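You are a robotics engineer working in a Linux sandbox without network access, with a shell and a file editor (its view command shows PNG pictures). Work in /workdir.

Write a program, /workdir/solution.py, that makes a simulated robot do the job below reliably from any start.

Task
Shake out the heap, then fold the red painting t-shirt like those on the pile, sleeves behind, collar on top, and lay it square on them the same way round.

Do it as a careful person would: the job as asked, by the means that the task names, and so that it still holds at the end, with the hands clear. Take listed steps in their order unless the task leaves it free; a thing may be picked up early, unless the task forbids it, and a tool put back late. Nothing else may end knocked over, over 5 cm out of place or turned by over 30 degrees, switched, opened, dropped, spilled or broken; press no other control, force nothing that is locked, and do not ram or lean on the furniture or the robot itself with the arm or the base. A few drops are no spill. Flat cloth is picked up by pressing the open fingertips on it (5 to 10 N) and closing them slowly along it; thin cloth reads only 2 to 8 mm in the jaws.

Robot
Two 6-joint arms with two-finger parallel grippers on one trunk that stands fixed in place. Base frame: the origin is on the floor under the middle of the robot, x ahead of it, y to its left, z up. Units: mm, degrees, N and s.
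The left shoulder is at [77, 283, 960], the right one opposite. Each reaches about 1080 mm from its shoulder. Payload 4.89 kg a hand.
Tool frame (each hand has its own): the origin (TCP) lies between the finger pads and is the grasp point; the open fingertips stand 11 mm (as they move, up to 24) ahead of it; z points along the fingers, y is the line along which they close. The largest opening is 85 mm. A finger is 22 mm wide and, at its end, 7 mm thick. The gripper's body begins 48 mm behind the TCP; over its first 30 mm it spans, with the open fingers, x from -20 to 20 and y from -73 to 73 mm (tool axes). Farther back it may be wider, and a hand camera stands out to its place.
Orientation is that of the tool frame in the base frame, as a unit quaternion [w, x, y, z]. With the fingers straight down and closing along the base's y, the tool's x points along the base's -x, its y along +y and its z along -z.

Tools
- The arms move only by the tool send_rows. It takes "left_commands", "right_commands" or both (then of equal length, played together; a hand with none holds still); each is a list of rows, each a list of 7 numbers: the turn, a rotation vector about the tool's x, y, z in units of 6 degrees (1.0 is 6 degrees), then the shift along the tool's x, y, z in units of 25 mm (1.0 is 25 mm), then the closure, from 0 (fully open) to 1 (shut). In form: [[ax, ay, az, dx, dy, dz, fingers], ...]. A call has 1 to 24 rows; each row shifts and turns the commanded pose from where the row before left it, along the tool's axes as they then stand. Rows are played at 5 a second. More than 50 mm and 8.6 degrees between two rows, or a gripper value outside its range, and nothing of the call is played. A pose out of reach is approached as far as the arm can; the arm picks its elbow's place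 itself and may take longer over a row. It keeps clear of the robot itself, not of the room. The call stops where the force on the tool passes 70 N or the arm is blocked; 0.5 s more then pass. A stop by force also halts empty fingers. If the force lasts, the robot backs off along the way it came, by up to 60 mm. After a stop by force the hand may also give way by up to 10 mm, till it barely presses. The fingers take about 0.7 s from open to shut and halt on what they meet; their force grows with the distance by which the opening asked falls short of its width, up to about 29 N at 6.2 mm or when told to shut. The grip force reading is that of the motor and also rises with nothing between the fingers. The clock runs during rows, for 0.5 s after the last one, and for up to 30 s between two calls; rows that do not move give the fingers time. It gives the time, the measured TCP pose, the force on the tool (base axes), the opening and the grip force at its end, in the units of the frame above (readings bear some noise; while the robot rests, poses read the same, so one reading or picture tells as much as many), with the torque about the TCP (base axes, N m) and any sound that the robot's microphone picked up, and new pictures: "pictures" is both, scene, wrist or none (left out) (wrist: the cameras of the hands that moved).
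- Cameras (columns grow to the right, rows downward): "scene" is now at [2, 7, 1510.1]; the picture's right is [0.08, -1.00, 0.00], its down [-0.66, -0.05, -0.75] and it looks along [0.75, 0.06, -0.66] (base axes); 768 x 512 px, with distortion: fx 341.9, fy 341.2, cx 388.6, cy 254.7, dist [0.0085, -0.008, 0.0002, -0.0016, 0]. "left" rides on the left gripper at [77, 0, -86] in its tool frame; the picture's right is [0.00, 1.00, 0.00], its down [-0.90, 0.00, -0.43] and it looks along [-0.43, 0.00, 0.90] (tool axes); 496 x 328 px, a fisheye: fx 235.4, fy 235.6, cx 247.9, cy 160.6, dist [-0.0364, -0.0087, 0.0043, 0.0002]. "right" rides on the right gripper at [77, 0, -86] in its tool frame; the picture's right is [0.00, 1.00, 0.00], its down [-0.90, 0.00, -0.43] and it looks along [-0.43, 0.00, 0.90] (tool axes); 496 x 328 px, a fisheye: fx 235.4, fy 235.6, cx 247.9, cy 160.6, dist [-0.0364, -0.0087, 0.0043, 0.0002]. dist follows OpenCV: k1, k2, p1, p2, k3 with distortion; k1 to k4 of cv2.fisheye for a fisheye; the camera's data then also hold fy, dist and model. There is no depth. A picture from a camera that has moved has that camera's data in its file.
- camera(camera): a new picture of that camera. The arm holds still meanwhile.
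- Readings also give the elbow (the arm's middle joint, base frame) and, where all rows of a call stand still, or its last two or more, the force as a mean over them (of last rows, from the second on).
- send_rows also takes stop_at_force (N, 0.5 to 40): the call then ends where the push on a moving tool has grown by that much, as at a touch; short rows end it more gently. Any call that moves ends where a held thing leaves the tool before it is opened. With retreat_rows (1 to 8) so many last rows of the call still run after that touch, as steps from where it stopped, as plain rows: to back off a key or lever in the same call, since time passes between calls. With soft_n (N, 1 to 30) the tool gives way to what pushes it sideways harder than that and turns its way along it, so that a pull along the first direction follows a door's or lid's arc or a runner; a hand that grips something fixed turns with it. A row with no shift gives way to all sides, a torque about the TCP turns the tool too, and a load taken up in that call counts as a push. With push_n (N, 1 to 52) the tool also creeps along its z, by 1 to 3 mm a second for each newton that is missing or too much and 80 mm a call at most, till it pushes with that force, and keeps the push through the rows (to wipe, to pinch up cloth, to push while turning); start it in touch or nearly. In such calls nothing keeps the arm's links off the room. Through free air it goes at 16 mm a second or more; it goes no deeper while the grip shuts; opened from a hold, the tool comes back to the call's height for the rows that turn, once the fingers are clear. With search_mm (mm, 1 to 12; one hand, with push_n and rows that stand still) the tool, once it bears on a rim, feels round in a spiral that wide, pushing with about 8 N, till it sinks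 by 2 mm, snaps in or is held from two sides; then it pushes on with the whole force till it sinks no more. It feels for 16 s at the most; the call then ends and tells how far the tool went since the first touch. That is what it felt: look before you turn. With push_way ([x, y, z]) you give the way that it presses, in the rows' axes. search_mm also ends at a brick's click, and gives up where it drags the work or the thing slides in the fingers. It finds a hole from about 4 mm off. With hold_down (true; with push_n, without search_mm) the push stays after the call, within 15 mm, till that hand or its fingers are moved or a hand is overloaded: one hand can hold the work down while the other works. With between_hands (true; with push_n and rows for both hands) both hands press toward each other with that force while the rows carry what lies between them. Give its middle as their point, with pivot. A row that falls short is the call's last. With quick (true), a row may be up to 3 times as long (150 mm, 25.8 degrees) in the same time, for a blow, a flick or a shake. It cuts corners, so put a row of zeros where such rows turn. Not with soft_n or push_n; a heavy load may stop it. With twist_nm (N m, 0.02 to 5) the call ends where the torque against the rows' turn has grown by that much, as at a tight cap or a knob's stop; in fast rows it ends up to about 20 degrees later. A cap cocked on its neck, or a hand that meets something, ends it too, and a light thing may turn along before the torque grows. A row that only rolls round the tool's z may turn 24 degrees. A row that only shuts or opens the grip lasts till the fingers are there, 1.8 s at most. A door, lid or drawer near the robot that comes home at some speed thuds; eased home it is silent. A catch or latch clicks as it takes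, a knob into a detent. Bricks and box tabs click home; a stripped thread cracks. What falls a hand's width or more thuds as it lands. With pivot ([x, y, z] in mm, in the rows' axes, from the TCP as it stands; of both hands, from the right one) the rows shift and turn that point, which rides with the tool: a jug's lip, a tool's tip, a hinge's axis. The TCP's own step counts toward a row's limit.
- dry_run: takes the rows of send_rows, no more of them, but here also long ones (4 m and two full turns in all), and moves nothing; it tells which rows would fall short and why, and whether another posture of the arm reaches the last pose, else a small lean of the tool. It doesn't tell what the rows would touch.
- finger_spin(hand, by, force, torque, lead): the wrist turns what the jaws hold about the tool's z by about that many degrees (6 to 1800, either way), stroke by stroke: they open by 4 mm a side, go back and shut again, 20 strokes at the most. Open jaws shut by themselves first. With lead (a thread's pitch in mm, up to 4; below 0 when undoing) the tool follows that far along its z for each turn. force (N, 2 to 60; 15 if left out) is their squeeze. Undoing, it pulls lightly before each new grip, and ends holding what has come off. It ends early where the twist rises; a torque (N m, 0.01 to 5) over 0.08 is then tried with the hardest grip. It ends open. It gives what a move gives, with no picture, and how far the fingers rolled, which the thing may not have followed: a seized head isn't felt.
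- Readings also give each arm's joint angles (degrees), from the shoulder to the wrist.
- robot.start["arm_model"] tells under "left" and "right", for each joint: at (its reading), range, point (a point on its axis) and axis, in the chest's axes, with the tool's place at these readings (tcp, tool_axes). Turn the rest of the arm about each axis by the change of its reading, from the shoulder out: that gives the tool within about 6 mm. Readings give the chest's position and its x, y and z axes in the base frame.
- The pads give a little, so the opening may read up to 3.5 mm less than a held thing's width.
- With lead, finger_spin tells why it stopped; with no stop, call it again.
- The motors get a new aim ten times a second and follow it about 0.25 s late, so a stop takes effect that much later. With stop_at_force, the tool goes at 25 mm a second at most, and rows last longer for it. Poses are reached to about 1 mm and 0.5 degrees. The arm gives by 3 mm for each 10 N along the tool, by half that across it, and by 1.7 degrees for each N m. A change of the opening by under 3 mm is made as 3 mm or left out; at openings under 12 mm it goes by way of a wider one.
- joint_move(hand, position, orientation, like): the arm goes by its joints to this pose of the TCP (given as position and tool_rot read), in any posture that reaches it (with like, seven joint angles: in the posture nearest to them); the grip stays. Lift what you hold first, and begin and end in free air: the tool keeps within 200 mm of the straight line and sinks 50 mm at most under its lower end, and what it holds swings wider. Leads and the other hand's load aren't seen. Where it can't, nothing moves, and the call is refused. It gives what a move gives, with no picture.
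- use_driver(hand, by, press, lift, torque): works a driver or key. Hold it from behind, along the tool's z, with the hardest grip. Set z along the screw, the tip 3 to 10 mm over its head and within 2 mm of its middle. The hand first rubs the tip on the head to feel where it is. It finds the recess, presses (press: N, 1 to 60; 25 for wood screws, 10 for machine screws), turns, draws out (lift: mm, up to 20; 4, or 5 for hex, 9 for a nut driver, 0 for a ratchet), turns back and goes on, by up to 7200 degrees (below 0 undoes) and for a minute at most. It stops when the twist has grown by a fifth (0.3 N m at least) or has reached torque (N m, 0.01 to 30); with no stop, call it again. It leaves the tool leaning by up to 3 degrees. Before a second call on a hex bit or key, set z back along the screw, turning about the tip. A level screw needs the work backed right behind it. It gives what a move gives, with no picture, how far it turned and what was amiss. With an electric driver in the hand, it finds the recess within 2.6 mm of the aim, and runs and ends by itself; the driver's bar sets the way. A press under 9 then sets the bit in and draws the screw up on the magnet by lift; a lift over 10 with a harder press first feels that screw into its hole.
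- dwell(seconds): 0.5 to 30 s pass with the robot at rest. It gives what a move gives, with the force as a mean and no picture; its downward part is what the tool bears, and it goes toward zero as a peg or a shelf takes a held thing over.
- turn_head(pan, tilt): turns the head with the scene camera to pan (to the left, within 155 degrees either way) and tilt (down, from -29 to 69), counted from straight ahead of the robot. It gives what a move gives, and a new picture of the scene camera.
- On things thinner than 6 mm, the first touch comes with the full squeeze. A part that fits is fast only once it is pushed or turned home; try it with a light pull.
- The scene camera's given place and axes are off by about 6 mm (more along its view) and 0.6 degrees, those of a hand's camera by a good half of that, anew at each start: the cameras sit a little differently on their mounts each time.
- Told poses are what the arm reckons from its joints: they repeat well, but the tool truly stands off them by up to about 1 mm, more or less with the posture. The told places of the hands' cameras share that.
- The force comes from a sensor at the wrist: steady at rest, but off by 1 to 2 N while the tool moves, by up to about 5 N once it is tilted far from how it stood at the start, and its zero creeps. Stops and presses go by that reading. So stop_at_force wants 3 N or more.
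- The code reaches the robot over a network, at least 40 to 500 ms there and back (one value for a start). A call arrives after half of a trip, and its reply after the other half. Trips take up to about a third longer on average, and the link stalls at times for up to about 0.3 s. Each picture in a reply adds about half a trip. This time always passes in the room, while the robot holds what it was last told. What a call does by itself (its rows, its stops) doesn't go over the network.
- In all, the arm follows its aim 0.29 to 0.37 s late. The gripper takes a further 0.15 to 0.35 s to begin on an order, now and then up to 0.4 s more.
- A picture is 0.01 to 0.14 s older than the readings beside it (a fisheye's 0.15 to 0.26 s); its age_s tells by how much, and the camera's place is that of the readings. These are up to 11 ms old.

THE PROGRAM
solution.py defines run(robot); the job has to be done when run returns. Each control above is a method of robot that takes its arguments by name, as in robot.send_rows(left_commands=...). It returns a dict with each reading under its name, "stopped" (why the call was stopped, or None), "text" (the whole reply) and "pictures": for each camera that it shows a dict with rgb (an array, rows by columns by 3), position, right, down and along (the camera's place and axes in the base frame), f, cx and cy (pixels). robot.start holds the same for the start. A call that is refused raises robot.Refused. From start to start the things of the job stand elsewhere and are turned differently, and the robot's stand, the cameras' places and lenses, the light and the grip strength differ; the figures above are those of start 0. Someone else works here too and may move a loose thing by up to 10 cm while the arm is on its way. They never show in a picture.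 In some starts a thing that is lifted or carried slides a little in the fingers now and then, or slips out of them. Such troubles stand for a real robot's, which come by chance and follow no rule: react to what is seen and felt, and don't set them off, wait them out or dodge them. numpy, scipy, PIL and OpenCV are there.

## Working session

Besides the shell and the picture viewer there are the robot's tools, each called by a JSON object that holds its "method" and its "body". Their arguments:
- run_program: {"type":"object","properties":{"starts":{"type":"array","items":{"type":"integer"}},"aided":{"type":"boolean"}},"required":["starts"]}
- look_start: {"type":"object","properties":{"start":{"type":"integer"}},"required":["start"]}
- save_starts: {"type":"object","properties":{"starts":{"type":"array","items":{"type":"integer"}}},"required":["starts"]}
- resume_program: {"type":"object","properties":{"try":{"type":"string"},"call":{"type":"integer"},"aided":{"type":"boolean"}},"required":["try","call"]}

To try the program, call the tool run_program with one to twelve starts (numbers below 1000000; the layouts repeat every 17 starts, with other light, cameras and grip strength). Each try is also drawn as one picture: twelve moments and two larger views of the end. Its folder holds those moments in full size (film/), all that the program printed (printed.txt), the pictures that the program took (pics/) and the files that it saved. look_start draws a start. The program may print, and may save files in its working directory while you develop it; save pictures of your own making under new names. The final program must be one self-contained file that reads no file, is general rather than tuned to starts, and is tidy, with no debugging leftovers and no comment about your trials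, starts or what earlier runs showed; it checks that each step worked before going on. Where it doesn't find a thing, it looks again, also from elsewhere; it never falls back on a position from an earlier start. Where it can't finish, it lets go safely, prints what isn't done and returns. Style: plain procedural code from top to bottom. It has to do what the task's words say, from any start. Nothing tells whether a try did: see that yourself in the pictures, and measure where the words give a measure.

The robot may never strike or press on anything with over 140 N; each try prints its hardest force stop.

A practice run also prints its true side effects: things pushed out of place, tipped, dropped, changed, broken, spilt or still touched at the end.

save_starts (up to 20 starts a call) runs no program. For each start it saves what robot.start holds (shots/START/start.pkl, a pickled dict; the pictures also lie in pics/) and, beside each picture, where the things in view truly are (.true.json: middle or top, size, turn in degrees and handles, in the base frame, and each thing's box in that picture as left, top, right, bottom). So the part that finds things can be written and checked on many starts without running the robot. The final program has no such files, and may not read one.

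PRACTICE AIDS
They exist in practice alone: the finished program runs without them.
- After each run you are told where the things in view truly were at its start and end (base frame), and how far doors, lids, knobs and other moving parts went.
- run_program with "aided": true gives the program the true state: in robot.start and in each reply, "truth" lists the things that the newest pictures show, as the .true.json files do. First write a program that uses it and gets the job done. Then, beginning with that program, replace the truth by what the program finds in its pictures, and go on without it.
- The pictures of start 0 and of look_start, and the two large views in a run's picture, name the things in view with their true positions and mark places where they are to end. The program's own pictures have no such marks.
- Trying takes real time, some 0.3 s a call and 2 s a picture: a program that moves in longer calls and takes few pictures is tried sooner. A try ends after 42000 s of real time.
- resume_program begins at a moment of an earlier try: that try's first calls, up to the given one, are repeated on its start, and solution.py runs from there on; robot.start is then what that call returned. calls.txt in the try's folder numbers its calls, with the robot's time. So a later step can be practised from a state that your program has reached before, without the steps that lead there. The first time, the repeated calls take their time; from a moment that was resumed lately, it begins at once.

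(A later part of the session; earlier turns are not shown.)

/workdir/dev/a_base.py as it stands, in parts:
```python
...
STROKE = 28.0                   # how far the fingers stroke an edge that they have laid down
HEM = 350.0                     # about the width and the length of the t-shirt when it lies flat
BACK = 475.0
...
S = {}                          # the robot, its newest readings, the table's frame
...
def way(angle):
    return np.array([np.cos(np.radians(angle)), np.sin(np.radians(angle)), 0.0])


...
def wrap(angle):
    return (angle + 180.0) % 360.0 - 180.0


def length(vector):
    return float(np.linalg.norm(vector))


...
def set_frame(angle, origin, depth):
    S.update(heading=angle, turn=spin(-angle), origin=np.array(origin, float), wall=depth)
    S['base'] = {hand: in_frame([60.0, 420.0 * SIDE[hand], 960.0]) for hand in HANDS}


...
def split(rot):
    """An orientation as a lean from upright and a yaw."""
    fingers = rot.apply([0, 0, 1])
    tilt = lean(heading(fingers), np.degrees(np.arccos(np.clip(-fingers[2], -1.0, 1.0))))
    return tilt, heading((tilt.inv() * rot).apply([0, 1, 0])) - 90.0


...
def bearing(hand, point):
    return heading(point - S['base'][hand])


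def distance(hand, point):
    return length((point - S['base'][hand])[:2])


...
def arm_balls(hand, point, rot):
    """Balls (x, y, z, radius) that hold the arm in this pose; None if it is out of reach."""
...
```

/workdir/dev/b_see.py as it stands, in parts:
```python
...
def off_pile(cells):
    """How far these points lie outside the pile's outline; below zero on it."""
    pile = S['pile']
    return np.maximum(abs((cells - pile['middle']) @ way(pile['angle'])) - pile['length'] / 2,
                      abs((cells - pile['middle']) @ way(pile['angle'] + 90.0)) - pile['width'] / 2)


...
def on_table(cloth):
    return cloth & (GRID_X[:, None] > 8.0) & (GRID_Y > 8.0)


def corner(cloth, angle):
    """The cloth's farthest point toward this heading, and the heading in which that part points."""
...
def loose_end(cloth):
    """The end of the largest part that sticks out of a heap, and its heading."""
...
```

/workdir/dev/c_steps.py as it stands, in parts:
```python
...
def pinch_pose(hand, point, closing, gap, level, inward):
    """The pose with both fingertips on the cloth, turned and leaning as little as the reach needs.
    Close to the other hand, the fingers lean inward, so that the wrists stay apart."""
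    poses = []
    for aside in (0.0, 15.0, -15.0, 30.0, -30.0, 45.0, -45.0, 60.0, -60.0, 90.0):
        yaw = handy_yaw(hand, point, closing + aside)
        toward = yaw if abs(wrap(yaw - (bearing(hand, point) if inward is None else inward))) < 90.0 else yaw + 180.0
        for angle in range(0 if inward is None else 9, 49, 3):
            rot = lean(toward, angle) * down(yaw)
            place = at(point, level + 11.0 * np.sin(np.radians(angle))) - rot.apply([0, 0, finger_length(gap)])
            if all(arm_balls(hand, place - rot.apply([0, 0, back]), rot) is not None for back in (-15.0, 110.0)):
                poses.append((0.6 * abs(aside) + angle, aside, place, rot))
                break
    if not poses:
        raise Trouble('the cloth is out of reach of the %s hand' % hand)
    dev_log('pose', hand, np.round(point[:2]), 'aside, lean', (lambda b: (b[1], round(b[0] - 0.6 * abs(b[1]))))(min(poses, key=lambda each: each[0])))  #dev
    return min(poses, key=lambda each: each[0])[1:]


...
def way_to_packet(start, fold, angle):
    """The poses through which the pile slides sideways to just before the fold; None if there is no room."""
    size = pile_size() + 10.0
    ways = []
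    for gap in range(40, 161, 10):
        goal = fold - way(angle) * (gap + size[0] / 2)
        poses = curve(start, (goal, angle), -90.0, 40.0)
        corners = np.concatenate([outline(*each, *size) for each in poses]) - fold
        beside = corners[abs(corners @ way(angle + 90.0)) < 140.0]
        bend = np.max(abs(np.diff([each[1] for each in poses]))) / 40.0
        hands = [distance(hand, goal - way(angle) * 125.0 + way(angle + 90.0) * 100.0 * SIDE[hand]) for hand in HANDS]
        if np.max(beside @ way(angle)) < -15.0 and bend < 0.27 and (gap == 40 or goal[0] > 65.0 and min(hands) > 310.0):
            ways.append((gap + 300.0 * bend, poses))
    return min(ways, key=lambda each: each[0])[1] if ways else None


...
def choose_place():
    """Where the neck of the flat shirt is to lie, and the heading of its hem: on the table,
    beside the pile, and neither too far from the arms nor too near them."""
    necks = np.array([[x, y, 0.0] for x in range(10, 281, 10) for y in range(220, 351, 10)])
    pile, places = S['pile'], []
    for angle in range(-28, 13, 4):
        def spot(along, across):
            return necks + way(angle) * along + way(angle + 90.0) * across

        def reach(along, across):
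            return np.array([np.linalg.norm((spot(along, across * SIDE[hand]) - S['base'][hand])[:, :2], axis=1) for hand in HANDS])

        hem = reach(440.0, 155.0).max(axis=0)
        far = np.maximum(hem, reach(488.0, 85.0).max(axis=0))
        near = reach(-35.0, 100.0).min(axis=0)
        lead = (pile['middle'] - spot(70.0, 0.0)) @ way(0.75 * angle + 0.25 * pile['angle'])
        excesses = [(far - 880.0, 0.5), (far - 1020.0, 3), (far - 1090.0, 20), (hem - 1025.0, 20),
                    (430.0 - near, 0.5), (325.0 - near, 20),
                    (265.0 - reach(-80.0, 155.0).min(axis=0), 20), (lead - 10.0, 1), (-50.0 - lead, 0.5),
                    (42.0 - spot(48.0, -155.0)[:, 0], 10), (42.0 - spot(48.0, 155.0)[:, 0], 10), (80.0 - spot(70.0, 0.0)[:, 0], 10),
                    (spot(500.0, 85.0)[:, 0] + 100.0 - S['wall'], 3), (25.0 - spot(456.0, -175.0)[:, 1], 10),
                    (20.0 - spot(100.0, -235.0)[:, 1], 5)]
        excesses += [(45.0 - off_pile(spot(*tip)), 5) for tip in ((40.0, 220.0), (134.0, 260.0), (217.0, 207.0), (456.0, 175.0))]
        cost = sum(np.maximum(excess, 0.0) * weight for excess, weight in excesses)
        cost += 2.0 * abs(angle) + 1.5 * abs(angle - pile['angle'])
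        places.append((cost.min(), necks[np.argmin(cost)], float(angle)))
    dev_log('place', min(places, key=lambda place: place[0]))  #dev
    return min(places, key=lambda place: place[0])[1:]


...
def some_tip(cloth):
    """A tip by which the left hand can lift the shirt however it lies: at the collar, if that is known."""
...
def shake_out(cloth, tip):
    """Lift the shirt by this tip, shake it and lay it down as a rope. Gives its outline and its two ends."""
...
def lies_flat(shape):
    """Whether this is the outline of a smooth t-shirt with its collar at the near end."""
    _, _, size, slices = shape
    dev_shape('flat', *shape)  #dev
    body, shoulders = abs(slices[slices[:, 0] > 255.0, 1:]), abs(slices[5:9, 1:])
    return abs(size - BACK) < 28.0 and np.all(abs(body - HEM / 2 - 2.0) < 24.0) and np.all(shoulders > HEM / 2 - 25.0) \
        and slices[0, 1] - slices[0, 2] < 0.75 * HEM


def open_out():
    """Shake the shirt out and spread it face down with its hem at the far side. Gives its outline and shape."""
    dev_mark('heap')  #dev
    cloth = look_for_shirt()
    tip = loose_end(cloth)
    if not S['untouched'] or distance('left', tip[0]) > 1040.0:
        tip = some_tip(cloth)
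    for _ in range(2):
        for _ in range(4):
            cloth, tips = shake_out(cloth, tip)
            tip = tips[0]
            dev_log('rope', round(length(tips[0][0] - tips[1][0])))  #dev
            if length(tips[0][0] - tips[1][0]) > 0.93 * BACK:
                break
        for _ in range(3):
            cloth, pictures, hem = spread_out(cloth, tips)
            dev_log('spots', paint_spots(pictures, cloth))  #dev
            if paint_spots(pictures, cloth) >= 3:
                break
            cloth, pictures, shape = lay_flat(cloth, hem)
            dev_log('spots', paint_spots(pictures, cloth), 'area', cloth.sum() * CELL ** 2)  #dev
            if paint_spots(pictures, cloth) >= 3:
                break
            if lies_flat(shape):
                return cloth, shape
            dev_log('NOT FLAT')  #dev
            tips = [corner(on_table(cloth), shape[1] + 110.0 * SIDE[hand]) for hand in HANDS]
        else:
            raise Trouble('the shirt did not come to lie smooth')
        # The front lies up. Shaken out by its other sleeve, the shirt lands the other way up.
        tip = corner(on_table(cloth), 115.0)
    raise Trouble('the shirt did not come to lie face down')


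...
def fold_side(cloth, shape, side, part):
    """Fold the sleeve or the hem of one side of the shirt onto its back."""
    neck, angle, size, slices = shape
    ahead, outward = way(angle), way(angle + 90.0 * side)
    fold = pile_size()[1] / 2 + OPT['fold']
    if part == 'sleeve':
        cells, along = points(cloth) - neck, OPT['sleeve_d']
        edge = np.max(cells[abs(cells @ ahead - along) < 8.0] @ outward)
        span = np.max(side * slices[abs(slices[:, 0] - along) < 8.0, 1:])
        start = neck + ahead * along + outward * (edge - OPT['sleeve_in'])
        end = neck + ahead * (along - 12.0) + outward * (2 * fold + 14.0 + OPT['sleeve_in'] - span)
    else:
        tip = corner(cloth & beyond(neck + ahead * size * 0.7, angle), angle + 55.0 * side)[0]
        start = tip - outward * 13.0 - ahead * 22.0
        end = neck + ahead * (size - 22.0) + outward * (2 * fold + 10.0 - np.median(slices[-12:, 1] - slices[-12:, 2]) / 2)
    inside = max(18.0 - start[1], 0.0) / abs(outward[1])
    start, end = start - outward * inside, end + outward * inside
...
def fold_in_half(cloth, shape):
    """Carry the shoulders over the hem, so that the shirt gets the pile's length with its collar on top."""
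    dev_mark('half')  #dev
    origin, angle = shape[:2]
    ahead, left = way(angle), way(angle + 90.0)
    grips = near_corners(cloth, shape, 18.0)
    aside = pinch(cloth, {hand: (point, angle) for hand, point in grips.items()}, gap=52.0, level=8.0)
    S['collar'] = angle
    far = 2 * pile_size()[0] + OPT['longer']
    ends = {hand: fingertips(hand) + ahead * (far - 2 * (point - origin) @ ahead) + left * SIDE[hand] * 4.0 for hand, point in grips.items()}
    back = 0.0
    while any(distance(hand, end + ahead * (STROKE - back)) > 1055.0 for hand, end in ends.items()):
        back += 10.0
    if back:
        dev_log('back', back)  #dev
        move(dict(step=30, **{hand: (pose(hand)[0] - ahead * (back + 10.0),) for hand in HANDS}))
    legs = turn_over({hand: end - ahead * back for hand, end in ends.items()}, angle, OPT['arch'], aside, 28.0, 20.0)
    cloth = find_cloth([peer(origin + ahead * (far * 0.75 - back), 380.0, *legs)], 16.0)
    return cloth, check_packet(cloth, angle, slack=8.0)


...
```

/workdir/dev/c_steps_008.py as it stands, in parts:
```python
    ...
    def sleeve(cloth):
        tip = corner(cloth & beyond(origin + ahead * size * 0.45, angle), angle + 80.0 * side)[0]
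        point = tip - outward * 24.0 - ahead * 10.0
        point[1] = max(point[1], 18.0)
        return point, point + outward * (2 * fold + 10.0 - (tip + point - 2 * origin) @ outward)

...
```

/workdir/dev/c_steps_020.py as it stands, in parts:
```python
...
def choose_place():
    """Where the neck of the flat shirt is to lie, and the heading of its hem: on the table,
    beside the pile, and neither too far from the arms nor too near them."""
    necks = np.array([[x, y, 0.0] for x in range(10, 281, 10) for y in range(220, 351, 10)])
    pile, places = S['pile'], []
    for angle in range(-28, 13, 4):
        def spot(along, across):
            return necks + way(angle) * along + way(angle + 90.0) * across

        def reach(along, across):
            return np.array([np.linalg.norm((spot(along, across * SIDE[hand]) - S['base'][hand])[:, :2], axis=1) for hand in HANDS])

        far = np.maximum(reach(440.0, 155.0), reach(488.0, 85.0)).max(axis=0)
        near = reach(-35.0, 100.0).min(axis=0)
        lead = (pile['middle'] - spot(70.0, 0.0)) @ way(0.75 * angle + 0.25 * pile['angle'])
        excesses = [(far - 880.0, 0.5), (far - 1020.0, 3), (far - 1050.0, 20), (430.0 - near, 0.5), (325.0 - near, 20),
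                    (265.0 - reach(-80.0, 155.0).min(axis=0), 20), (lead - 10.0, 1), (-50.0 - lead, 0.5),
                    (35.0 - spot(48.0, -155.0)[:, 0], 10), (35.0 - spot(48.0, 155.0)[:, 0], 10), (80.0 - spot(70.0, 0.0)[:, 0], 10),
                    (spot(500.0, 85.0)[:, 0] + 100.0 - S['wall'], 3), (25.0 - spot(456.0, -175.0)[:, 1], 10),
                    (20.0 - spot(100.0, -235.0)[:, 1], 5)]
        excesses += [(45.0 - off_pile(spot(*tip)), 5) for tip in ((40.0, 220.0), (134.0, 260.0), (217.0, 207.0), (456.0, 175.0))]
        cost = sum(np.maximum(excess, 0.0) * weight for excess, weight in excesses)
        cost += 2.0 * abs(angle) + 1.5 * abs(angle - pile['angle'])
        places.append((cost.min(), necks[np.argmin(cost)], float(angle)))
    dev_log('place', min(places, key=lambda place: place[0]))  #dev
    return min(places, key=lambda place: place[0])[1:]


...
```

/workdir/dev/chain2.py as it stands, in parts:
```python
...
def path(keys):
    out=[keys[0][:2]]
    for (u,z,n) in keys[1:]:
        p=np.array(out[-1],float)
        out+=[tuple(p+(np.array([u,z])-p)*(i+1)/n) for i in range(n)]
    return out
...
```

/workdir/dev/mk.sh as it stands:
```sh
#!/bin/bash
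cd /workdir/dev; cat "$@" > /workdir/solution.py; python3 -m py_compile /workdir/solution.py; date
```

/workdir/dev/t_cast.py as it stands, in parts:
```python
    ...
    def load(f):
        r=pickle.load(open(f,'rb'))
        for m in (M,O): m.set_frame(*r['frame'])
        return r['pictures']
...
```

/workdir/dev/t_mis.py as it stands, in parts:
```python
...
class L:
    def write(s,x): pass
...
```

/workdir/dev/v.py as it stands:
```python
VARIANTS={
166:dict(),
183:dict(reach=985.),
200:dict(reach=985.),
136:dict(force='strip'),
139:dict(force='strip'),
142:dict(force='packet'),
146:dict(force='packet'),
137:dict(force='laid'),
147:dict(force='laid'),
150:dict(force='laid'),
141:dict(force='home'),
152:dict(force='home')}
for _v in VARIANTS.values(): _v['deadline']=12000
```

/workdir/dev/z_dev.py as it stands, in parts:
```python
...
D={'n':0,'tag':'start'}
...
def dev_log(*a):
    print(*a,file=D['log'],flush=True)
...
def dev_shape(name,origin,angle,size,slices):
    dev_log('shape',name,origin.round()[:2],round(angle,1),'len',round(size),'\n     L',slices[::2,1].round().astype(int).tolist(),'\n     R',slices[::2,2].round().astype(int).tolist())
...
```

```bash
cd /workdir/dev; cp c_steps.py c_steps_021.py; python3 - <<'E'
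s=open('c_steps.py').read()
def rep(a,b):
    global s
    assert s.count(a)==1,a
    s=s.replace(a,b)
rep("""    necks = np.array([[x, y, 0.0] for x in range(10, 281, 10) for y in range(220, 351, 10)])""",
"""    necks = np.array([[x, y, 0.0] for x in range(10, 281, 10) for y in range(220, 411, 10)])""")
rep("for angle in range(-28, 13, 4):","for angle in range(-36, 13, 4):")
rep("""        hem = reach(440.0, 155.0).max(axis=0)
        far = np.maximum(hem, reach(488.0, 85.0).max(axis=0))
""","""        far = np.maximum(reach(440.0, 155.0), reach(488.0, 85.0)).max(axis=0)
""")
rep("""        excesses = [(far - 880.0, 0.5), (far - 1020.0, 3), (far - 1090.0, 20), (hem - 1025.0, 20),
                    (430.0 - near, 0.5), (325.0 - near, 20),
""","""        excesses = [(far - 880.0, 0.5), (far - 1020.0, 3), (far - 1050.0, 20), (430.0 - near, 0.5), (325.0 - near, 20),
""")
rep("(42.0 - spot(48.0, -155.0)[:, 0], 10), (42.0 - spot(48.0, 155.0)[:, 0], 10)","(35.0 - spot(48.0, -155.0)[:, 0], 10), (35.0 - spot(48.0, 155.0)[:, 0], 10)")
rep("""    Close to the other hand, the fingers lean inward, so that the wrists stay apart.\"\"\"
    poses = []
""","""    Close to the other hand or to the arm's own base, the fingers lean toward it, so that the wrist stays away.\"\"\"
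    aim = bearing(hand, point) + 180.0 * (distance(hand, point) < 310.0) if inward is None else inward
    poses = []
""")
rep("abs(wrap(yaw - (bearing(hand, point) if inward is None else inward))) < 90.0","abs(wrap(yaw - aim)) < 90.0")
rep("""            if all(arm_balls(hand, place - rot.apply([0, 0, back]), rot) is not None for back in (-15.0, 110.0)):
""","""            if distance(hand, place - rot.apply([0, 0, 242.0])) >= 310.0 and \\
                    all(arm_balls(hand, place - rot.apply([0, 0, back]), rot) is not None for back in (-15.0, 110.0)):
""")
rep("""        if np.max(beside @ way(angle)) < -15.0 and bend < 0.27 and (gap == 40 or goal[0] > 65.0 and min(hands) > 310.0):
""","""        supported = min(point[0] for point, _ in poses) > 65.0
        if supported and np.max(beside @ way(angle)) < -15.0 and bend < 0.27 and (gap == 40 or min(hands) > 310.0):
""")
rep("""    _, _, size, slices = shape
    dev_shape('flat', *shape)  #dev
    body, shoulders = abs(slices[slices[:, 0] > 255.0, 1:]), abs(slices[5:9, 1:])
    return abs(size - BACK) < 28.0 and np.all(abs(body - HEM / 2 - 2.0) < 24.0) and np.all(shoulders > HEM / 2 - 25.0) \\
        and slices[0, 1] - slices[0, 2] < 0.75 * HEM
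""","""    neck, angle, size, slices = shape
    dev_shape('flat', *shape)  #dev
    body, shoulders = abs(slices[slices[:, 0] > 255.0, 1:]), slices[5:9, 1:]
    overhang = neck[0] + slices[5:9, :1] * way(angle)[0] + shoulders * way(angle + 90.0)[0] < 0.0
    return abs(size - BACK) < 28.0 and np.all(abs(body - HEM / 2 - 2.0) < 24.0) \\
        and np.all(overhang | (abs(shoulders) > HEM / 2 - 25.0)) and slices[0, 1] - slices[0, 2] < 0.75 * HEM
""")
rep("(STROKE - back)) > 1055.0","(STROKE - back)) > 1072.0")
rep("""    tip = loose_end(cloth)
    if not S['untouched'] or distance('left', tip[0]) > 1040.0:
        tip = some_tip(cloth)
    for _ in range(2):
        for _ in range(4):
            cloth, tips = shake_out(cloth, tip)
            tip = tips[0]
            dev_log('rope', round(length(tips[0][0] - tips[1][0])))  #dev
            if length(tips[0][0] - tips[1][0]) > 0.93 * BACK:
                break
""","""    tip, shakes = loose_end(cloth), 1
    if not S['untouched'] or distance('left', tip[0]) > 1040.0:
        # Taken each time by the end that hung lowest, the shirt comes to hang by a sleeve.
        tip, shakes = some_tip(cloth), 3
    for _ in range(2):
        for count in range(1, 6):
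            cloth, tips = shake_out(cloth, tip)
            tip = tips[0]
            dev_log('rope', round(length(tips[0][0] - tips[1][0])))  #dev
            if count >= shakes and length(tips[0][0] - tips[1][0]) > 0.93 * BACK:
                break
""")
rep("""        tip = corner(on_table(cloth), 115.0)
""","""        tip, shakes = corner(on_table(cloth), 115.0), 1
""")
open('c_steps.py','w').write(s)
E
echo 'VARIANTS={}' > v.py; ./mk.sh a_base.py b_see.py c_steps.py z_dev.py v.py
cat > t_place2.py <<'E'
import pickle,glob,numpy as np,sys,re,io
sys.path.insert(0,'/workdir'); import solution as s
s.D['log']=io.StringIO()
done={}
for d in sorted(glob.glob('/workdir/runs/0[12]*_start*'),reverse=True):
    L=int(d.split('start')[-1])%17
    if L in done and L!=13: continue
    try: t=open(d+'/log.txt').read()
    except: continue
    m=re.findall(r'^pile \[\s*([\d.-]+)\s+([\d.-]+).*?\] ([\d.-]+) \[([\d.]+)\s+([\d.]+)',t,re.M); p=re.search(r'^place.*',t,re.M)
    if len(m)<2 or not p: continue
    r=pickle.load(open(sorted(glob.glob(d+'/k*.pkl'))[-1],'rb')); s.set_frame(*r['frame']); x,y,a,l,w=map(float,m[1])
    s.S['pile']=dict(middle=np.array([x,y,0]),angle=a,length=l,width=w)
    n,ang=s.choose_place(); cost=re.findall(r'float64\((\d+)',s.D['log'].getvalue())[-1]
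    sp=lambda al,ac: n+s.way(ang)*al+s.way(ang+90)*ac
    done[L]=1; print(L,d[-12:],'was',re.search(r'array\((.*)',p.group(0)).group(1),'now',n[:2],ang,'cost',cost,'far',round(s.distance('right',sp(488,-85))),'sh',round(sp(48,-155)[0]),'hem y',round(sp(456,-175)[1]),'pile x',round(sp(70,0)[0]),'sleeve',round(min(s.off_pile(sp(*q)) for q in ((40,220),(134,260)))))
E
python3 t_place2.py | sort -n
```

```text
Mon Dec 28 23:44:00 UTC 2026
0 021_start136 was [ 50., 320.,   0.]), -16.0) now [ 50. 320.] -16.0 cost 118 far 985 sh 53 hem y 26 pile x 117 sleeve 101
1 021_start137 was [150., 270.,   0.]), -8.0) now [150. 270.] -8.0 cost 131 far 986 sh 176 hem y 33 pile x 219 sleeve 145
2 015_start104 was [110., 270.,   0.]), -4.0) now [110. 270.] -4.0 cost 87 far 723 sh 147 hem y 64 pile x 180 sleeve 111
3 021_start139 was [100., 270.,   0.]), -4.0) now [100. 270.] -4.0 cost 97 far 731 sh 137 hem y 64 pile x 170 sleeve 97
4 020_start123 was [150., 260.,   0.]), 0.0) now [150. 260.] 0.0 cost 92 far 969 sh 198 hem y 85 pile x 220 sleeve 61
5 021_start141 was [160., 270.,   0.]), -4.0) now [160. 270.] -4.0 cost 81 far 910 sh 197 hem y 64 pile x 230 sleeve 148
6 021_start142 was [ 30., 240.,   0.]), -4.0) now [ 30. 240.] -4.0 cost 349 far 574 sh 67 hem y 34 pile x 100 sleeve 31
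7 015_start109 was [130., 270.,   0.]), -8.0) now [130. 270.] -8.0 cost 88 far 1005 sh 156 hem y 33 pile x 199 sleeve 99
8 020_start127 was [200., 260.,   0.]), 0.0) now [170. 410.] -24.0 cost 194 far 894 sh 151 hem y 65 pile x 234 sleeve 58
9 015_start111 was [160., 260.,   0.]), 0.0) now [170. 280.] 0.0 cost 119 far 873 sh 218 hem y 105 pile x 240 sleeve 47
10 021_start146 was [ 20., 270.,   0.]), -8.0) now [ 10. 270.] -8.0 cost 141 far 973 sh 36 hem y 33 pile x 79 sleeve 42
11 021_start147 was [ 50., 290.,   0.]), -12.0) now [ 50. 290.] -12.0 cost 334 far 1024 sh 65 hem y 24 pile x 118 sleeve 16
12 020_start131 was [150., 290.,   0.]), -12.0) now [150. 290.] -12.0 cost 147 far 902 sh 165 hem y 24 pile x 218 sleeve 43
13 /011_start64 was [ 20., 330.,   0.]), -28.0) now [ 60. 380.] -36.0 cost 1191 far 1051 sh 8 hem y -30 pile x 117 sleeve 39
13 020_start132 was [ 20., 350.,   0.]), -28.0) now [ 80. 380.] -36.0 cost 969 far 1051 sh 28 hem y -30 pile x 137 sleeve 42
13 020_start149 was [ 20., 350.,   0.]), -28.0) now [ 80. 380.] -36.0 cost 939 far 1050 sh 28 hem y -30 pile x 137 sleeve 49
13 021_start166 was [ 40., 350.,   0.]), -24.0) now [ 80. 390.] -36.0 cost 847 far 1046 sh 28 hem y -20 pile x 137 sleeve 40
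13 021_start183 was [ 50., 350.,   0.]), -28.0) now [ 70. 380.] -36.0 cost 1129 far 1051 sh 18 hem y -30 pile x 127 sleeve 33
13 021_start200 was [ 70., 350.,   0.]), -28.0) now [ 80. 390.] -36.0 cost 848 far 1051 sh 28 hem y -20 pile x 137 sleeve 48
14 021_start150 was [140., 260.,   0.]), 0.0) now [140. 260.] 0.0 cost 66 far 936 sh 188 hem y 85 pile x 210 sleeve 45
15 020_start134 was [130., 270.,   0.]), -8.0) now [130. 270.] -8.0 cost 107 far 1003 sh 156 hem y 33 pile x 199 sleeve 141
16 021_start152 was [200., 350.,   0.]), -20.0) now [180. 410.] -28.0 cost 192 far 852 sh 150 hem y 41 pile x 242 sleeve 69
```

```bash
cd /workdir/dev; python3 - <<'E'
s=open('c_steps.py').read()
def rep(a,b):
    global s
    assert s.count(a)==1,a
    s=s.replace(a,b)
rep("(25.0 - spot(456.0, -175.0)[:, 1], 10),\n                    (20.0 - spot(100.0, -235.0)[:, 1], 5)]","(25.0 - spot(456.0, -175.0)[:, 1], 10),\n                    (-spot(456.0, -175.0)[:, 1], 8), (20.0 - spot(100.0, -235.0)[:, 1], 5), (necks[:, 1] - 350.0, 2)]")
open('c_steps.py','w').write(s)
E
./mk.sh a_base.py b_see.py c_steps.py z_dev.py v.py; python3 t_place2.py | sort -n | cut -c1-140 | grep -E "^(8|9|13|16|10) "; cat fake.py | head -60
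```

```text
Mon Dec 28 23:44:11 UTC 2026
8 020_start127 was [200., 260.,   0.]), 0.0) now [200. 260.] 0.0 cost 240 far 1005 sh 248 hem y 85 pile x 270 sleeve 135
9 015_start111 was [160., 260.,   0.]), 0.0) now [170. 280.] 0.0 cost 119 far 873 sh 218 hem y 105 pile x 240 sleeve 47
10 021_start146 was [ 20., 270.,   0.]), -8.0) now [ 10. 270.] -8.0 cost 141 far 973 sh 36 hem y 33 pile x 79 sleeve 42
13 /011_start64 was [ 20., 330.,   0.]), -28.0) now [ 50. 390.] -36.0 cost 1457 far 1049 sh -2 hem y -20 pile x 107 sleeve 30
13 020_start132 was [ 20., 350.,   0.]), -28.0) now [ 70. 390.] -36.0 cost 1227 far 1048 sh 18 hem y -20 pile x 127 sleeve 33
13 020_start149 was [ 20., 350.,   0.]), -28.0) now [ 30. 390.] -32.0 cost 1145 far 1050 sh -11 hem y 0 pile x 89 sleeve 36
13 021_start166 was [ 40., 350.,   0.]), -24.0) now [ 70. 410.] -36.0 cost 1027 far 1050 sh 18 hem y 0 pile x 127 sleeve 21
13 021_start183 was [ 50., 350.,   0.]), -28.0) now [ 60. 390.] -36.0 cost 1415 far 1049 sh 8 hem y -20 pile x 117 sleeve 24
13 021_start200 was [ 70., 350.,   0.]), -28.0) now [ 60. 410.] -36.0 cost 1018 far 1046 sh 8 hem y 0 pile x 117 sleeve 31
16 021_start152 was [200., 350.,   0.]), -20.0) now [190. 370.] -24.0 cost 279 far 870 sh 171 hem y 25 pile x 254 sleeve 80
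import pickle,json,sys,os,numpy as np,cv2
from scipy.spatial.transform import Rotation as Rot
exec(open('/workdir/dev/lib1.py').read().split("SIDE={'left'")[0].split('def init')[0]); SIDE={'left':1,'right':-1}
exec('def joints'+open('/workdir/dev/lib1.py').read().split('def joints')[1])
class Refused(Exception): pass
SH=np.array([(0,25),(60,0),(155,48),(271,134),(207,217),(172,206),(175,456)],float); SH=np.vstack([SH,SH[::-1]*[-1,1]])
def segdist(a,b,c,d):
    t=np.linspace(0,1,8)[:,None]; P=a+(b-a)*t; Q=c+(d-c)*t
    return np.linalg.norm(P[:,None]-Q[None],axis=2).min()
class Fake:
    Refused=Refused
    def __init__(s,n,G):
        s.G=G; s.n=n; s.start=pickle.load(open(f'/workdir/shots/{n%17}/start.pkl','rb'))
        s.tr=json.load(open(f'/workdir/shots/{n%17}/pics/000_scene.true.json'))['things']+json.load(open(f'/workdir/shots/{n%17}/pics/000_left.true.json'))['things']
        s.r=dict(s.start); s.r['text']=''; s.poly=None; s.cmd={}; s.minarm=1e9; s.bad=[]; s.last={}; s.rays={}; s.minshelf=1e9
    def world(s,released):
        G=s.G; tag=G['D']['tag']; way=G['way']; S=G['S']
        L,R=G['pose']('left')[0],G['pose']('right')[0]
        def put(o,a,pts): return np.array([o+way(a)*x+way(a+90)*y for x,y in pts])[:,:2]
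        if S['wall']>5000: return
        if s.poly is None:
            o=[x for x in s.tr if x['name'].startswith('red paint')][0]; c=G['in_frame'](o['centre']); k=G['in_frame'](o['own_corners'][2]); a=G['heading'](k-c)
            s.poly=put(c,a,[(70,-35),(125,-35),(125,35),(70,35),(40,100),(-60,95),(-90,0),(-60,-95),(40,-100)])
            ps=[x for x in s.tr if x['name'].startswith('folded')]
            if ps: o=max(ps,key=lambda x:x['centre'][2]); s.pile=(G['in_frame'](o['centre']),o['yaw']+90+np.degrees(S['turn'].as_rotvec()[2]))
            else: s.pile=(np.array([170+s.n%17*3,640+(s.n%3)*40,0.]),[-22,22][s.n%2])
            K={0:(218,736,8),1:(219,734,14),2:(205,728,8),4:(158,672,3),5:(231,762,26),6:(188,628,12),7:(203,729,-1),8:(213,747,10),9:(180,685,-18),10:(205,651,-18),11:(209,655,-25),13:(215,674,-5),14:(175,647,5)}.get(s.n%17)
            if K: s.pile=(np.array([K[0],K[1],0.]),K[2])
        if released:
            P={h:G['in_frame'](p) for h,p in s.rel.items()}
            if tag=='rope':
                e=P['left']; st=np.array([425,e[1]+np.sqrt(600**2-(425-e[0])**2),0]); s.poly=put(e,G['heading'](st-e),[(-10,0),(200,60),(380,50),(550,0),(380,-50),(200,-60)])
            if tag in('diag','sleeves','flat'):
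                m=(P['left']+P['right'])/2; a=G['heading'](P['left']-P['right'])-90; s.m,s.a=m,a
                if tag=='diag': s.poly=put(m,a,[(0,-225),(170,-195),(325,25),(260,85),(205,65),(0,235)])
                if tag=='sleeves': s.poly=put(m,a,[(0,-230),(50,-190),(280,-215),(352,120),(70,172),(60,215),(0,230)])
                if tag=='flat': s.poly=put(m,a,[(d*1.04-455,np.clip(b,-275,275)) for b,d in SH]); s.lim=[-275,275]; s.hl=[-999,999]
            if tag[:-1] in('sleeve','hem') and tag[-1] in 'LR':
                i=int(tag[-1]=='L'); (s.lim if tag[0]=='s' else s.hl)[i]=105*(1 if i else -1)
                s.poly=put(s.m,s.a,[(d*1.04-455,np.clip(b,*(s.lim if d<300 else s.hl))) for b,d in SH])
            if tag=='half':
                m=sum(P.values())/len(P); s.poly=put(m,s.a,[(50,105),(50,-105),(-190,-105),(-190,105)])
            if tag in('clear','rope'): s.on=False
            if tag=='clear': s.poly=put(P['left'],0,[(70,-35),(125,-35),(125,35),(70,35),(40,100),(-60,95),(-90,0),(-60,-95),(40,-100)])
            if tag=='laid': s.poly=put(sum(P.values())/2,s.pile[1],[(-25,105),(-25,-105),(215,-105),(215,105)]); s.on=True
    def shove(s,p,R):
        G=s.G; way=G['way']; p=G['in_frame'](p); R=G['S']['turn']*R
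        if G['D']['tag'] not in('fetch','return') or p[2]>22: return
        c,a=s.pile; yaw=G['split'](R)[1]; k=round((G['heading'](c-p)-a)/90); half=122 if k%2==0 else 113
        if (c-p)@way(a+90*k)<half+2:
            na=a+(yaw-a+45)%90-45; nc=G['at'](p,0)+way(na+90*k)*half
            if getattr(s,'on',0): s.poly=(G['spin'](na-a).apply(np.c_[s.poly,np.zeros(len(s.poly))]-G['at'](c,0))+nc)[:,:2]
            s.pile=(nc,na)
    def render(s,h):
        G=s.G; pic=dict(s.start['pictures'][h])
        if h=='scene': return pic
        p=np.array(s.r[h+'_position']); q=s.r[h+'_tool_rot']; R=Rot.from_quat([*q[1:],q[0]])
        pic.update(position=p+R.apply([77,0,-86]),right=R.apply([0,1,0]),down=R.apply([-0.9026,0,-0.4305]),along=R.apply([-0.4305,0,0.9026]))
        if h not in s.rays:
            uv=np.stack(np.meshgrid(np.arange(496.),np.arange(328.)),-1).reshape(-1,1,2); K=np.array([[pic['f'],0,pic['cx']],[0,pic['fy'],pic['cy']],[0,0,1]])
```

```bash
cd /workdir/dev; grep -h "^fetch: shift 0" ../runs/0{15,16,17,18,19,20,21}*/log.txt | sed 's/.*array(\[ *//' | awk -F, '{print int($1)}' | sort -n | head -12 | tr '\n' ' '; sed -i 's/(80.0 - spot(70.0, 0.0)\[:, 0\], 10)/(92.0 - spot(70.0, 0.0)[:, 0], 10)/; s/for point, _ in poses) > 65.0/for point, _ in poses) > 55.0/; s/(necks\[:, 1\] - 350.0, 2)/(necks[:, 1] - 350.0, 3)/' c_steps.py; ./mk.sh a_base.py b_see.py c_steps.py z_dev.py v.py; python3 t_place2.py | sort -n | cut -c1-140 | grep -E "^(6|13|16|10) "; timeout 500 python3 -u fake.py 13 10 5 6 2>&1 | tail -20 | cut -c1-200
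```

```text
2 45 46 84 105 118 127 150 164 193 199 221 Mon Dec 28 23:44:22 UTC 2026
6 021_start142 was [ 30., 240.,   0.]), -4.0) now [ 30. 240.] -4.0 cost 349 far 574 sh 67 hem y 34 pile x 100 sleeve 31
10 021_start146 was [ 20., 270.,   0.]), -8.0) now [ 30. 260.] -8.0 cost 146 far 986 sh 56 hem y 23 pile x 99 sleeve 44
13 /011_start64 was [ 20., 330.,   0.]), -28.0) now [ 50. 390.] -36.0 cost 1497 far 1049 sh -2 hem y -20 pile x 107 sleeve 30
13 020_start132 was [ 20., 350.,   0.]), -28.0) now [ 70. 390.] -36.0 cost 1267 far 1048 sh 18 hem y -20 pile x 127 sleeve 33
13 020_start149 was [ 20., 350.,   0.]), -28.0) now [ 40. 380.] -32.0 cost 1203 far 1052 sh -1 hem y -10 pile x 99 sleeve 45
13 021_start166 was [ 40., 350.,   0.]), -24.0) now [ 50. 380.] -32.0 cost 1076 far 1050 sh 9 hem y -10 pile x 109 sleeve 43
13 021_start183 was [ 50., 350.,   0.]), -28.0) now [ 60. 390.] -36.0 cost 1455 far 1049 sh 8 hem y -20 pile x 117 sleeve 24
13 021_start200 was [ 70., 350.,   0.]), -28.0) now [ 40. 390.] -32.0 cost 1065 far 1052 sh -1 hem y 0 pile x 99 sleeve 43
16 021_start152 was [200., 350.,   0.]), -20.0) now [200. 350.] -20.0 cost 286 far 899 sh 192 hem y 30 pile x 266 sleeve 83
13 final off 13 -7 turn -0 size 245 x 215 fill 1.00 green 16
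final off 13 -7 turn -0 size 245 x 215 fill 1.00 green 8
The red t-shirt lies folded on the pile.
    t 204.7 calls 87 arms -1 ('flat', 37, 9, [1, 8], [[95.0, 550.0, 550.0], [-84.0, 304.0, 550.0]]) shelf 48 ('heap', 'left', 8, [-103.0, 548.0, 39.0]) bad 0 []
place ((1418.6957136711367), ([ 70., 380.,   0.]), -36.0)|fetch: along -320 across 331 turn 31|fetch: shift 0 goal (([143.58657681, 316.76527977,   0.        ]), -35|fetch: along -169 across 8 turn 0|
10 final off 14 -0 turn -0 size 245 x 216 fill 1.00 green 4
final off 14 -0 turn -0 size 245 x 215 fill 1.00 green 0
The red t-shirt lies folded on the pile.
    t 198.1 calls 86 arms 95 ('half', 67, 0, [8, 8], [[73.0, 343.0, 29.0], [50.0, 168.0, 29.0]]) shelf 26 ('heap', 'left', 8, [-81.0, 556.0, 55.0]) bad 0 []
place ((183.53089921769373), ([ 30., 260.,   0.]), -8.0)|fetch: along -151 across 413 turn -10|fetch: shift 0 goal (([128.85462719, 245.02076754,   0.        ]), -8.|fetch: along -169 across 9 turn 0|
5 final off 14 -0 turn 0 size 245 x 215 fill 1.00 green 0
final off 14 -0 turn 0 size 245 x 215 fill 1.00 green 0
The red t-shirt lies folded on the pile.
    t 200.7 calls 89 arms 94 ('half', 67, 0, [8, 8], [[218.0, 356.0, 29.0], [206.0, 181.0, 29.0]]) shelf 8 ('flat', 'right', 6, [-46.0, 131.0, -61.0]) bad 0 []
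place ((88.82678086900533), ([180., 270.,   0.]), -4.0)|fetch: along -255 across 494 turn 30|fetch: shift 0 goal (([282.67200152, 263.59015479,   0.        ]), -4.|fetch: along -169 across 8 turn 0|re
6 final off 15 -0 turn -0 size 245 x 216 fill 1.00 green 8
final off 15 -0 turn -0 size 245 x 216 fill 1.00 green 0
The red t-shirt lies folded on the pile.
    t 201.1 calls 87 arms 73 ('sleeves', 33, 6, [6, 6], [[435.0, 337.0, 133.0], [401.0, 74.0, 136.0]]) shelf 55 ('rope', 'right', 6, [-51.0, -74.0, -84.0]) bad 0 []
place ((404.14905496293017), ([ 30., 240.,   0.]), -4.0)|fetch: along -137 across 398 turn 16|fetch: shift 0 goal (([128.23338989, 233.41312154,   0.        ]), -4.|fetch: along -168 across 8 turn 0|rgrep: ../runs/016*/log.txt: No such file or directory
grep: ../runs/017*/log.txt: No such file or directory
grep: ../runs/018*/log.txt: No such file or directory
grep: ../runs/019*/log.txt: No such file or directory
```

```bash
cd /workdir/dev; sed -i 's/for angle in range(-36, 13, 4):/for angle in range(-32, 13, 4):/; s/for y in range(220, 411, 10)\]/for y in range(220, 391, 10)]/' c_steps.py; ./mk.sh a_base.py b_see.py c_steps.py z_dev.py v.py; python3 t_place2.py | sort -n | cut -c1-140 | grep -E "^(13) "; timeout 500 python3 -u fake.py 13 2>&1 | tail -2 | cut -c1-200; ./mk.sh a_base_020.py b_see_020.py c_steps_020.py z_dev.py v.py;  timeout 500 python3 -u fake.py 13 2>&1 | tail -2 | cut -c1-200; ./mk.sh a_base.py b_see.py c_steps.py z_dev.py v.py
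```

```text
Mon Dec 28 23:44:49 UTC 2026
13 /011_start64 was [ 20., 330.,   0.]), -28.0) now [ 30. 370.] -32.0 cost 1571 far 1055 sh -11 hem y -20 pile x 89 sleeve 43
13 020_start132 was [ 20., 350.,   0.]), -28.0) now [ 40. 380.] -32.0 cost 1280 far 1052 sh -1 hem y -10 pile x 99 sleeve 37
13 020_start149 was [ 20., 350.,   0.]), -28.0) now [ 40. 380.] -32.0 cost 1203 far 1052 sh -1 hem y -10 pile x 99 sleeve 45
13 021_start166 was [ 40., 350.,   0.]), -24.0) now [ 50. 380.] -32.0 cost 1076 far 1050 sh 9 hem y -10 pile x 109 sleeve 43
13 021_start183 was [ 50., 350.,   0.]), -28.0) now [ 40. 360.] -32.0 cost 1465 far 1049 sh -1 hem y -30 pile x 99 sleeve 47
13 021_start200 was [ 70., 350.,   0.]), -28.0) now [ 40. 390.] -32.0 cost 1065 far 1052 sh -1 hem y 0 pile x 99 sleeve 43
    t 203.9 calls 86 arms 1 ('flat', 37, 8, [1, 6], [[53.0, 541.0, 430.0], [-108.0, 283.0, 430.0]]) shelf 48 ('heap', 'left', 8, [-103.0, 548.0, 39.0]) bad 0 []
place ((1456.4743775279003), ([ 40., 370.,   0.]), -32.0)|fetch: along -280 across 357 turn 27|fetch: shift 0 goal (([119.71915513, 312.61873651,   0.        ]), -32|fetch: along -169 across 8 turn 0|
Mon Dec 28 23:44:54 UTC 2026
    t 204.1 calls 86 arms 19 ('flat', 37, 8, [1, 6], [[21.0, 513.0, 430.0], [-123.0, 242.0, 430.0]]) shelf 48 ('heap', 'left', 8, [-103.0, 548.0, 39.0]) bad 0 []
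place ((1315.2589447641951), ([ 20., 340.,   0.]), -28.0)|fetch: along -252 across 394 turn 23|fetch: shift 0 goal (([103.94766337, 286.57964685,   0.        ]), -27|fetch: along -169 across 8 turn 0|
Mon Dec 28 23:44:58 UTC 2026
```

```bash
cd /workdir/dev; cat > v.py <<'E'
VARIANTS={
217:dict(),234:dict(),251:dict(),268:dict(),
231:dict(),
141:dict(force='home'),
146:dict(force='packet'),
137:dict(force='laid'),
150:dict(force='laid'),
152:dict(force='home'),
158:dict(force='packet'),
161:dict(force='strip')}
for _v in VARIANTS.values(): _v['deadline']=14000
E
./mk.sh a_base.py b_see.py c_steps.py z_dev.py v.py; python3 -c "print([(s,s%17) for s in (217,234,251,268,231,141,146,137,150,152,158,161)])"
```

```text
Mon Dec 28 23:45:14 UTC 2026
[(217, 13), (234, 13), (251, 13), (268, 13), (231, 10), (141, 5), (146, 10), (137, 1), (150, 14), (152, 16), (158, 5), (161, 8)]
```

{"method": "run_program", "body": {"starts": [217,234,251,268,231,141,146,137,150,152,158,161], "aided": true}}

```text
start 217: the program ran to its end; ended at 477 s after 179 calls; force stops 0; side effects: none; picture: runs/022_start217/film.png
truly, at the start (base frame, mm): red painting t-shirt middle [818.0, 285.0, 775.0], its own corners (two of the hem, then the upper outer ends) [[761.0, 254.0, 741.0], [806.0, 307.0, 741.0], [924.0, 287.0, 741.0], [846.0, 249.0, 741.0]], the middle of its top edge [836.0, 265.0, 816.0], 17% lying open
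truly, at the end (base frame, mm): red painting t-shirt middle [696.0, 407.0, 757.0], its own corners (two of the hem, then the upper outer ends) [[774.0, 580.0, 804.0], [569.0, 366.0, 786.0], [626.0, 247.0, 744.0], [801.0, 524.0, 741.0]], the middle of its top edge [639.0, 371.0, 741.0], 28% lying open; folded painting t-shirt middle [701.0, 843.0, 771.0], turned -95.0 degrees; folded painting t-shirt middle [711.0, 842.0, 750.0], turned -98.0 degrees
Attempt 1 stopped: an arm fell short.
Attempt 2 stopped: the cloth is out of reach of the right hand.
Attempt 3 stopped: an arm fell short.
dev deadline in clear

start 234: the program ran to its end; ended at 222 s after 92 calls; force stops 0; side effects: none; picture: runs/022_start234/film.png
truly, at the start (base frame, mm): red painting t-shirt middle [818.0, 285.0, 775.0], its own corners (two of the hem, then the upper outer ends) [[761.0, 254.0, 741.0], [806.0, 307.0, 741.0], [924.0, 287.0, 741.0], [846.0, 249.0, 741.0]], the middle of its top edge [836.0, 265.0, 816.0], 17% lying open
truly, at the end (base frame, mm): red painting t-shirt middle [694.0, 840.0, 792.0], its own corners (two of the hem, then the upper outer ends) [[765.0, 879.0, 790.0], [734.0, 729.0, 793.0], [733.0, 798.0, 786.0], [766.0, 840.0, 785.0]], the middle of its top edge [824.0, 837.0, 765.0], 33% lying open; folded painting t-shirt middle [694.0, 836.0, 771.0], turned -93.0 degrees; folded painting t-shirt middle [702.0, 832.0, 750.0], turned -95.0 degrees
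final off 1 6 turn 3 size 250 x 232 fill 0.97 green 0
final off 1 6 turn 3 size 249 x 230 fill 0.97 green 0
The red t-shirt lies folded on the pile.

start 251: the program ran to its end; ended at 469 s after 181 calls; force stops 0; side effects: none; picture: runs/022_start251/film.png
truly, at the start (base frame, mm): red painting t-shirt middle [818.0, 286.0, 775.0], its own corners (two of the hem, then the upper outer ends) [[761.0, 254.0, 741.0], [806.0, 307.0, 741.0], [924.0, 287.0, 741.0], [846.0, 250.0, 741.0]], the middle of its top edge [836.0, 266.0, 816.0], 17% lying open
truly, at the end (base frame, mm): red painting t-shirt middle [847.0, 340.0, 753.0], its own corners (two of the hem, then the upper outer ends) [[939.0, 344.0, 751.0], [891.0, 266.0, 755.0], [860.0, 328.0, 745.0], [902.0, 361.0, 760.0]], the middle of its top edge [962.0, 280.0, 742.0], 31% lying open
Attempt 1 stopped: an arm fell short.
dev deadline in half

start 268: the simulator could not run this start; take another

start 231: the program ran to its end; ended at 208 s after 86 calls; force stops 0; side effects: none; picture: runs/022_start231/film.png
truly, at the start (base frame, mm): red painting t-shirt middle [777.0, 92.0, 775.0], its own corners (two of the hem, then the upper outer ends) [[714.0, 78.0, 741.0], [772.0, 116.0, 741.0], [880.0, 65.0, 741.0], [795.0, 50.0, 741.0]], the middle of its top edge [790.0, 68.0, 816.0], 17% lying open; folded painting t-shirt middle [642.0, 563.0, 771.0], turned -108.0 degrees; folded painting t-shirt middle [652.0, 564.0, 750.0], turned -111.0 degrees
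truly, at the end (base frame, mm): red painting t-shirt middle [634.0, 568.0, 794.0], its own corners (two of the hem, then the upper outer ends) [[727.0, 598.0, 789.0], [688.0, 497.0, 795.0], [667.0, 534.0, 787.0], [663.0, 604.0, 790.0]], the middle of its top edge [760.0, 536.0, 775.0], 31% lying open; folded painting t-shirt middle [638.0, 565.0, 771.0], turned -106.0 degrees; folded painting t-shirt middle [645.0, 559.0, 750.0], turned -108.0 degrees
final off 2 1 turn 2 size 247 x 218 fill 0.97 green 0
final off 2 1 turn 2 size 245 x 217 fill 0.97 green 0
The red t-shirt lies folded on the pile.

start 141: the program ran to its end; ended at 384 s after 140 calls; force stops 0; side effects: none; picture: runs/022_start141/film.png
truly, at the start (base frame, mm): red painting t-shirt middle [626.0, -24.0, 775.0], its own corners (two of the hem, then the upper outer ends) [[574.0, -63.0, 741.0], [612.0, -4.0, 741.0], [731.0, -8.0, 741.0], [660.0, -55.0, 741.0]], the middle of its top edge [647.0, -41.0, 816.0], 17% lying open
truly, at the end (base frame, mm): red painting t-shirt middle [634.0, 47.0, 744.0], its own corners (two of the hem, then the upper outer ends) [[894.0, 205.0, 742.0], [869.0, -134.0, 751.0], [494.0, -95.0, 741.0], [515.0, 210.0, 741.0]], the middle of its top edge [414.0, 62.0, 742.0], 93% lying open
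final off 1 4 turn -0 size 242 x 230 fill 0.97 green 0
final off 1 4 turn -0 size 244 x 230 fill 0.97 green 0
Attempt 1 stopped: forced at home.
dev deadline in flat

start 146: the program ran to its end; ended at 456 s after 174 calls; force stops 0; side effects: ts shirt is still touched; picture: runs/022_start146/film.png
truly, at the start (base frame, mm): red painting t-shirt middle [777.0, 92.0, 775.0], its own corners (two of the hem, then the upper outer ends) [[714.0, 78.0, 741.0], [772.0, 116.0, 741.0], [880.0, 65.0, 741.0], [795.0, 50.0, 741.0]], the middle of its top edge [790.0, 68.0, 816.0], 17% lying open
truly, at the end (base frame, mm): red painting t-shirt middle [596.0, 145.0, 753.0], its own corners (two of the hem, then the upper outer ends) [[480.0, 398.0, 743.0], [666.0, 226.0, 742.0], [426.0, -33.0, 743.0], [813.0, 215.0, 770.0]], the middle of its top edge [637.0, -4.0, 742.0], 47% lying open; folded painting t-shirt middle [642.0, 563.0, 771.0], turned -108.0 degrees; folded painting t-shirt middle [652.0, 564.0, 750.0], turned -111.0 degrees
Attempt 1 stopped: forced at packet.
Attempt 2 stopped: the hem did not come to lie open.
dev deadline in diag

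start 137: the program ran to its end; ended at 452 s after 160 calls; force stops 0; side effects: none; picture: runs/022_start137/film.png
truly, at the start (base frame, mm): red painting t-shirt middle [604.0, 101.0, 775.0], its own corners (two of the hem, then the upper outer ends) [[541.0, 87.0, 741.0], [599.0, 124.0, 741.0], [707.0, 72.0, 741.0], [622.0, 58.0, 741.0]], the middle of its top edge [616.0, 76.0, 816.0], 17% lying open; folded painting t-shirt middle [513.0, 707.0, 771.0], turned -76.0 degrees
truly, at the end (base frame, mm): red painting t-shirt middle [648.0, 208.0, 744.0], its own corners (two of the hem, then the upper outer ends) [[919.0, 340.0, 752.0], [868.0, 3.0, 746.0], [489.0, 57.0, 745.0], [550.0, 408.0, 741.0]], the middle of its top edge [432.0, 241.0, 744.0], 92% lying open
final off 0 -0 turn 3 size 252 x 230 fill 0.93 green 0
Attempt 1 stopped: forced at laid.
dev deadline in flat

start 150: the program ran to its end; ended at 412 s after 144 calls; force stops 0; side effects: none; picture: runs/022_start150/film.png
truly, at the start (base frame, mm): red painting t-shirt middle [534.0, -17.0, 775.0], its own corners (two of the hem, then the upper outer ends) [[478.0, -50.0, 741.0], [521.0, 4.0, 741.0], [640.0, -12.0, 741.0], [563.0, -52.0, 741.0]], the middle of its top edge [552.0, -37.0, 816.0], 17% lying open
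truly, at the end (base frame, mm): red painting t-shirt middle [579.0, 113.0, 744.0], its own corners (two of the hem, then the upper outer ends) [[814.0, 291.0, 742.0], [825.0, -59.0, 748.0], [435.0, -99.0, 743.0], [451.0, 283.0, 741.0]], the middle of its top edge [360.0, 116.0, 742.0], 94% lying open; folded painting t-shirt middle [416.0, 514.0, 771.0], turned -82.0 degrees; folded painting t-shirt middle [427.0, 520.0, 750.0], turned -84.0 degrees
final off 3 5 turn 4 size 234 x 216 fill 0.97 green 0
Attempt 1 stopped: forced at laid.
dev deadline in flat

start 152: the program ran to its end; ended at 516 s after 169 calls; force stops 0; side effects: none; picture: runs/022_start152/film.png
truly, at the start (base frame, mm): red painting t-shirt middle [534.0, 96.0, 775.0], its own corners (two of the hem, then the upper outer ends) [[469.0, 87.0, 741.0], [530.0, 120.0, 741.0], [634.0, 61.0, 741.0], [548.0, 53.0, 741.0]], the middle of its top edge [544.0, 71.0, 816.0], 17% lying open
truly, at the end (base frame, mm): red painting t-shirt middle [380.0, 231.0, 752.0], its own corners (two of the hem, then the upper outer ends) [[551.0, 420.0, 745.0], [441.0, 252.0, 742.0], [236.0, -21.0, 760.0], [502.0, 412.0, 753.0]], the middle of its top edge [415.0, 149.0, 742.0], 39% lying open; folded painting t-shirt middle [391.0, 753.0, 771.0], turned -114.0 degrees
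final off 1 -2 turn 1 size 245 x 229 fill 0.94 green 0
final off 1 -2 turn 1 size 243 x 226 fill 0.95 green 0
Attempt 1 stopped: forced at home.
Attempt 2 stopped: the hem did not come to lie open.
dev deadline in rope

start 158: the program ran to its end; ended at 443 s after 180 calls; force stops 0; side effects: none; picture: runs/022_start158/film.png
truly, at the start (base frame, mm): red painting t-shirt middle [626.0, -24.0, 775.0], its own corners (two of the hem, then the upper outer ends) [[574.0, -63.0, 741.0], [612.0, -4.0, 741.0], [731.0, -7.0, 741.0], [660.0, -55.0, 741.0]], the middle of its top edge [647.0, -41.0, 816.0], 17% lying open
truly, at the end (base frame, mm): red painting t-shirt middle [604.0, 53.0, 744.0], its own corners (two of the hem, then the upper outer ends) [[877.0, 190.0, 742.0], [822.0, -155.0, 746.0], [455.0, -89.0, 741.0], [484.0, 250.0, 741.0]], the middle of its top edge [388.0, 88.0, 742.0], 92% lying open
Attempt 1 stopped: forced at packet.
dev deadline in flat

start 161: the program ran to its end; ended at 279 s after 115 calls; force stops 0; side effects: none; picture: runs/022_start161/film.png
truly, at the start (base frame, mm): red painting t-shirt middle [625.0, 115.0, 775.0], its own corners (two of the hem, then the upper outer ends) [[580.0, 69.0, 741.0], [608.0, 132.0, 741.0], [727.0, 147.0, 741.0], [663.0, 89.0, 741.0]], the middle of its top edge [649.0, 101.0, 816.0], 17% lying open
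truly, at the end (base frame, mm): red painting t-shirt middle [588.0, 237.0, 744.0], its own corners (two of the hem, then the upper outer ends) [[872.0, 322.0, 742.0], [762.0, -11.0, 747.0], [404.0, 123.0, 741.0], [515.0, 431.0, 741.0]], the middle of its top edge [385.0, 313.0, 742.0], 91% lying open
Attempt 1 stopped: forced at strip.
dev deadline in flat
```

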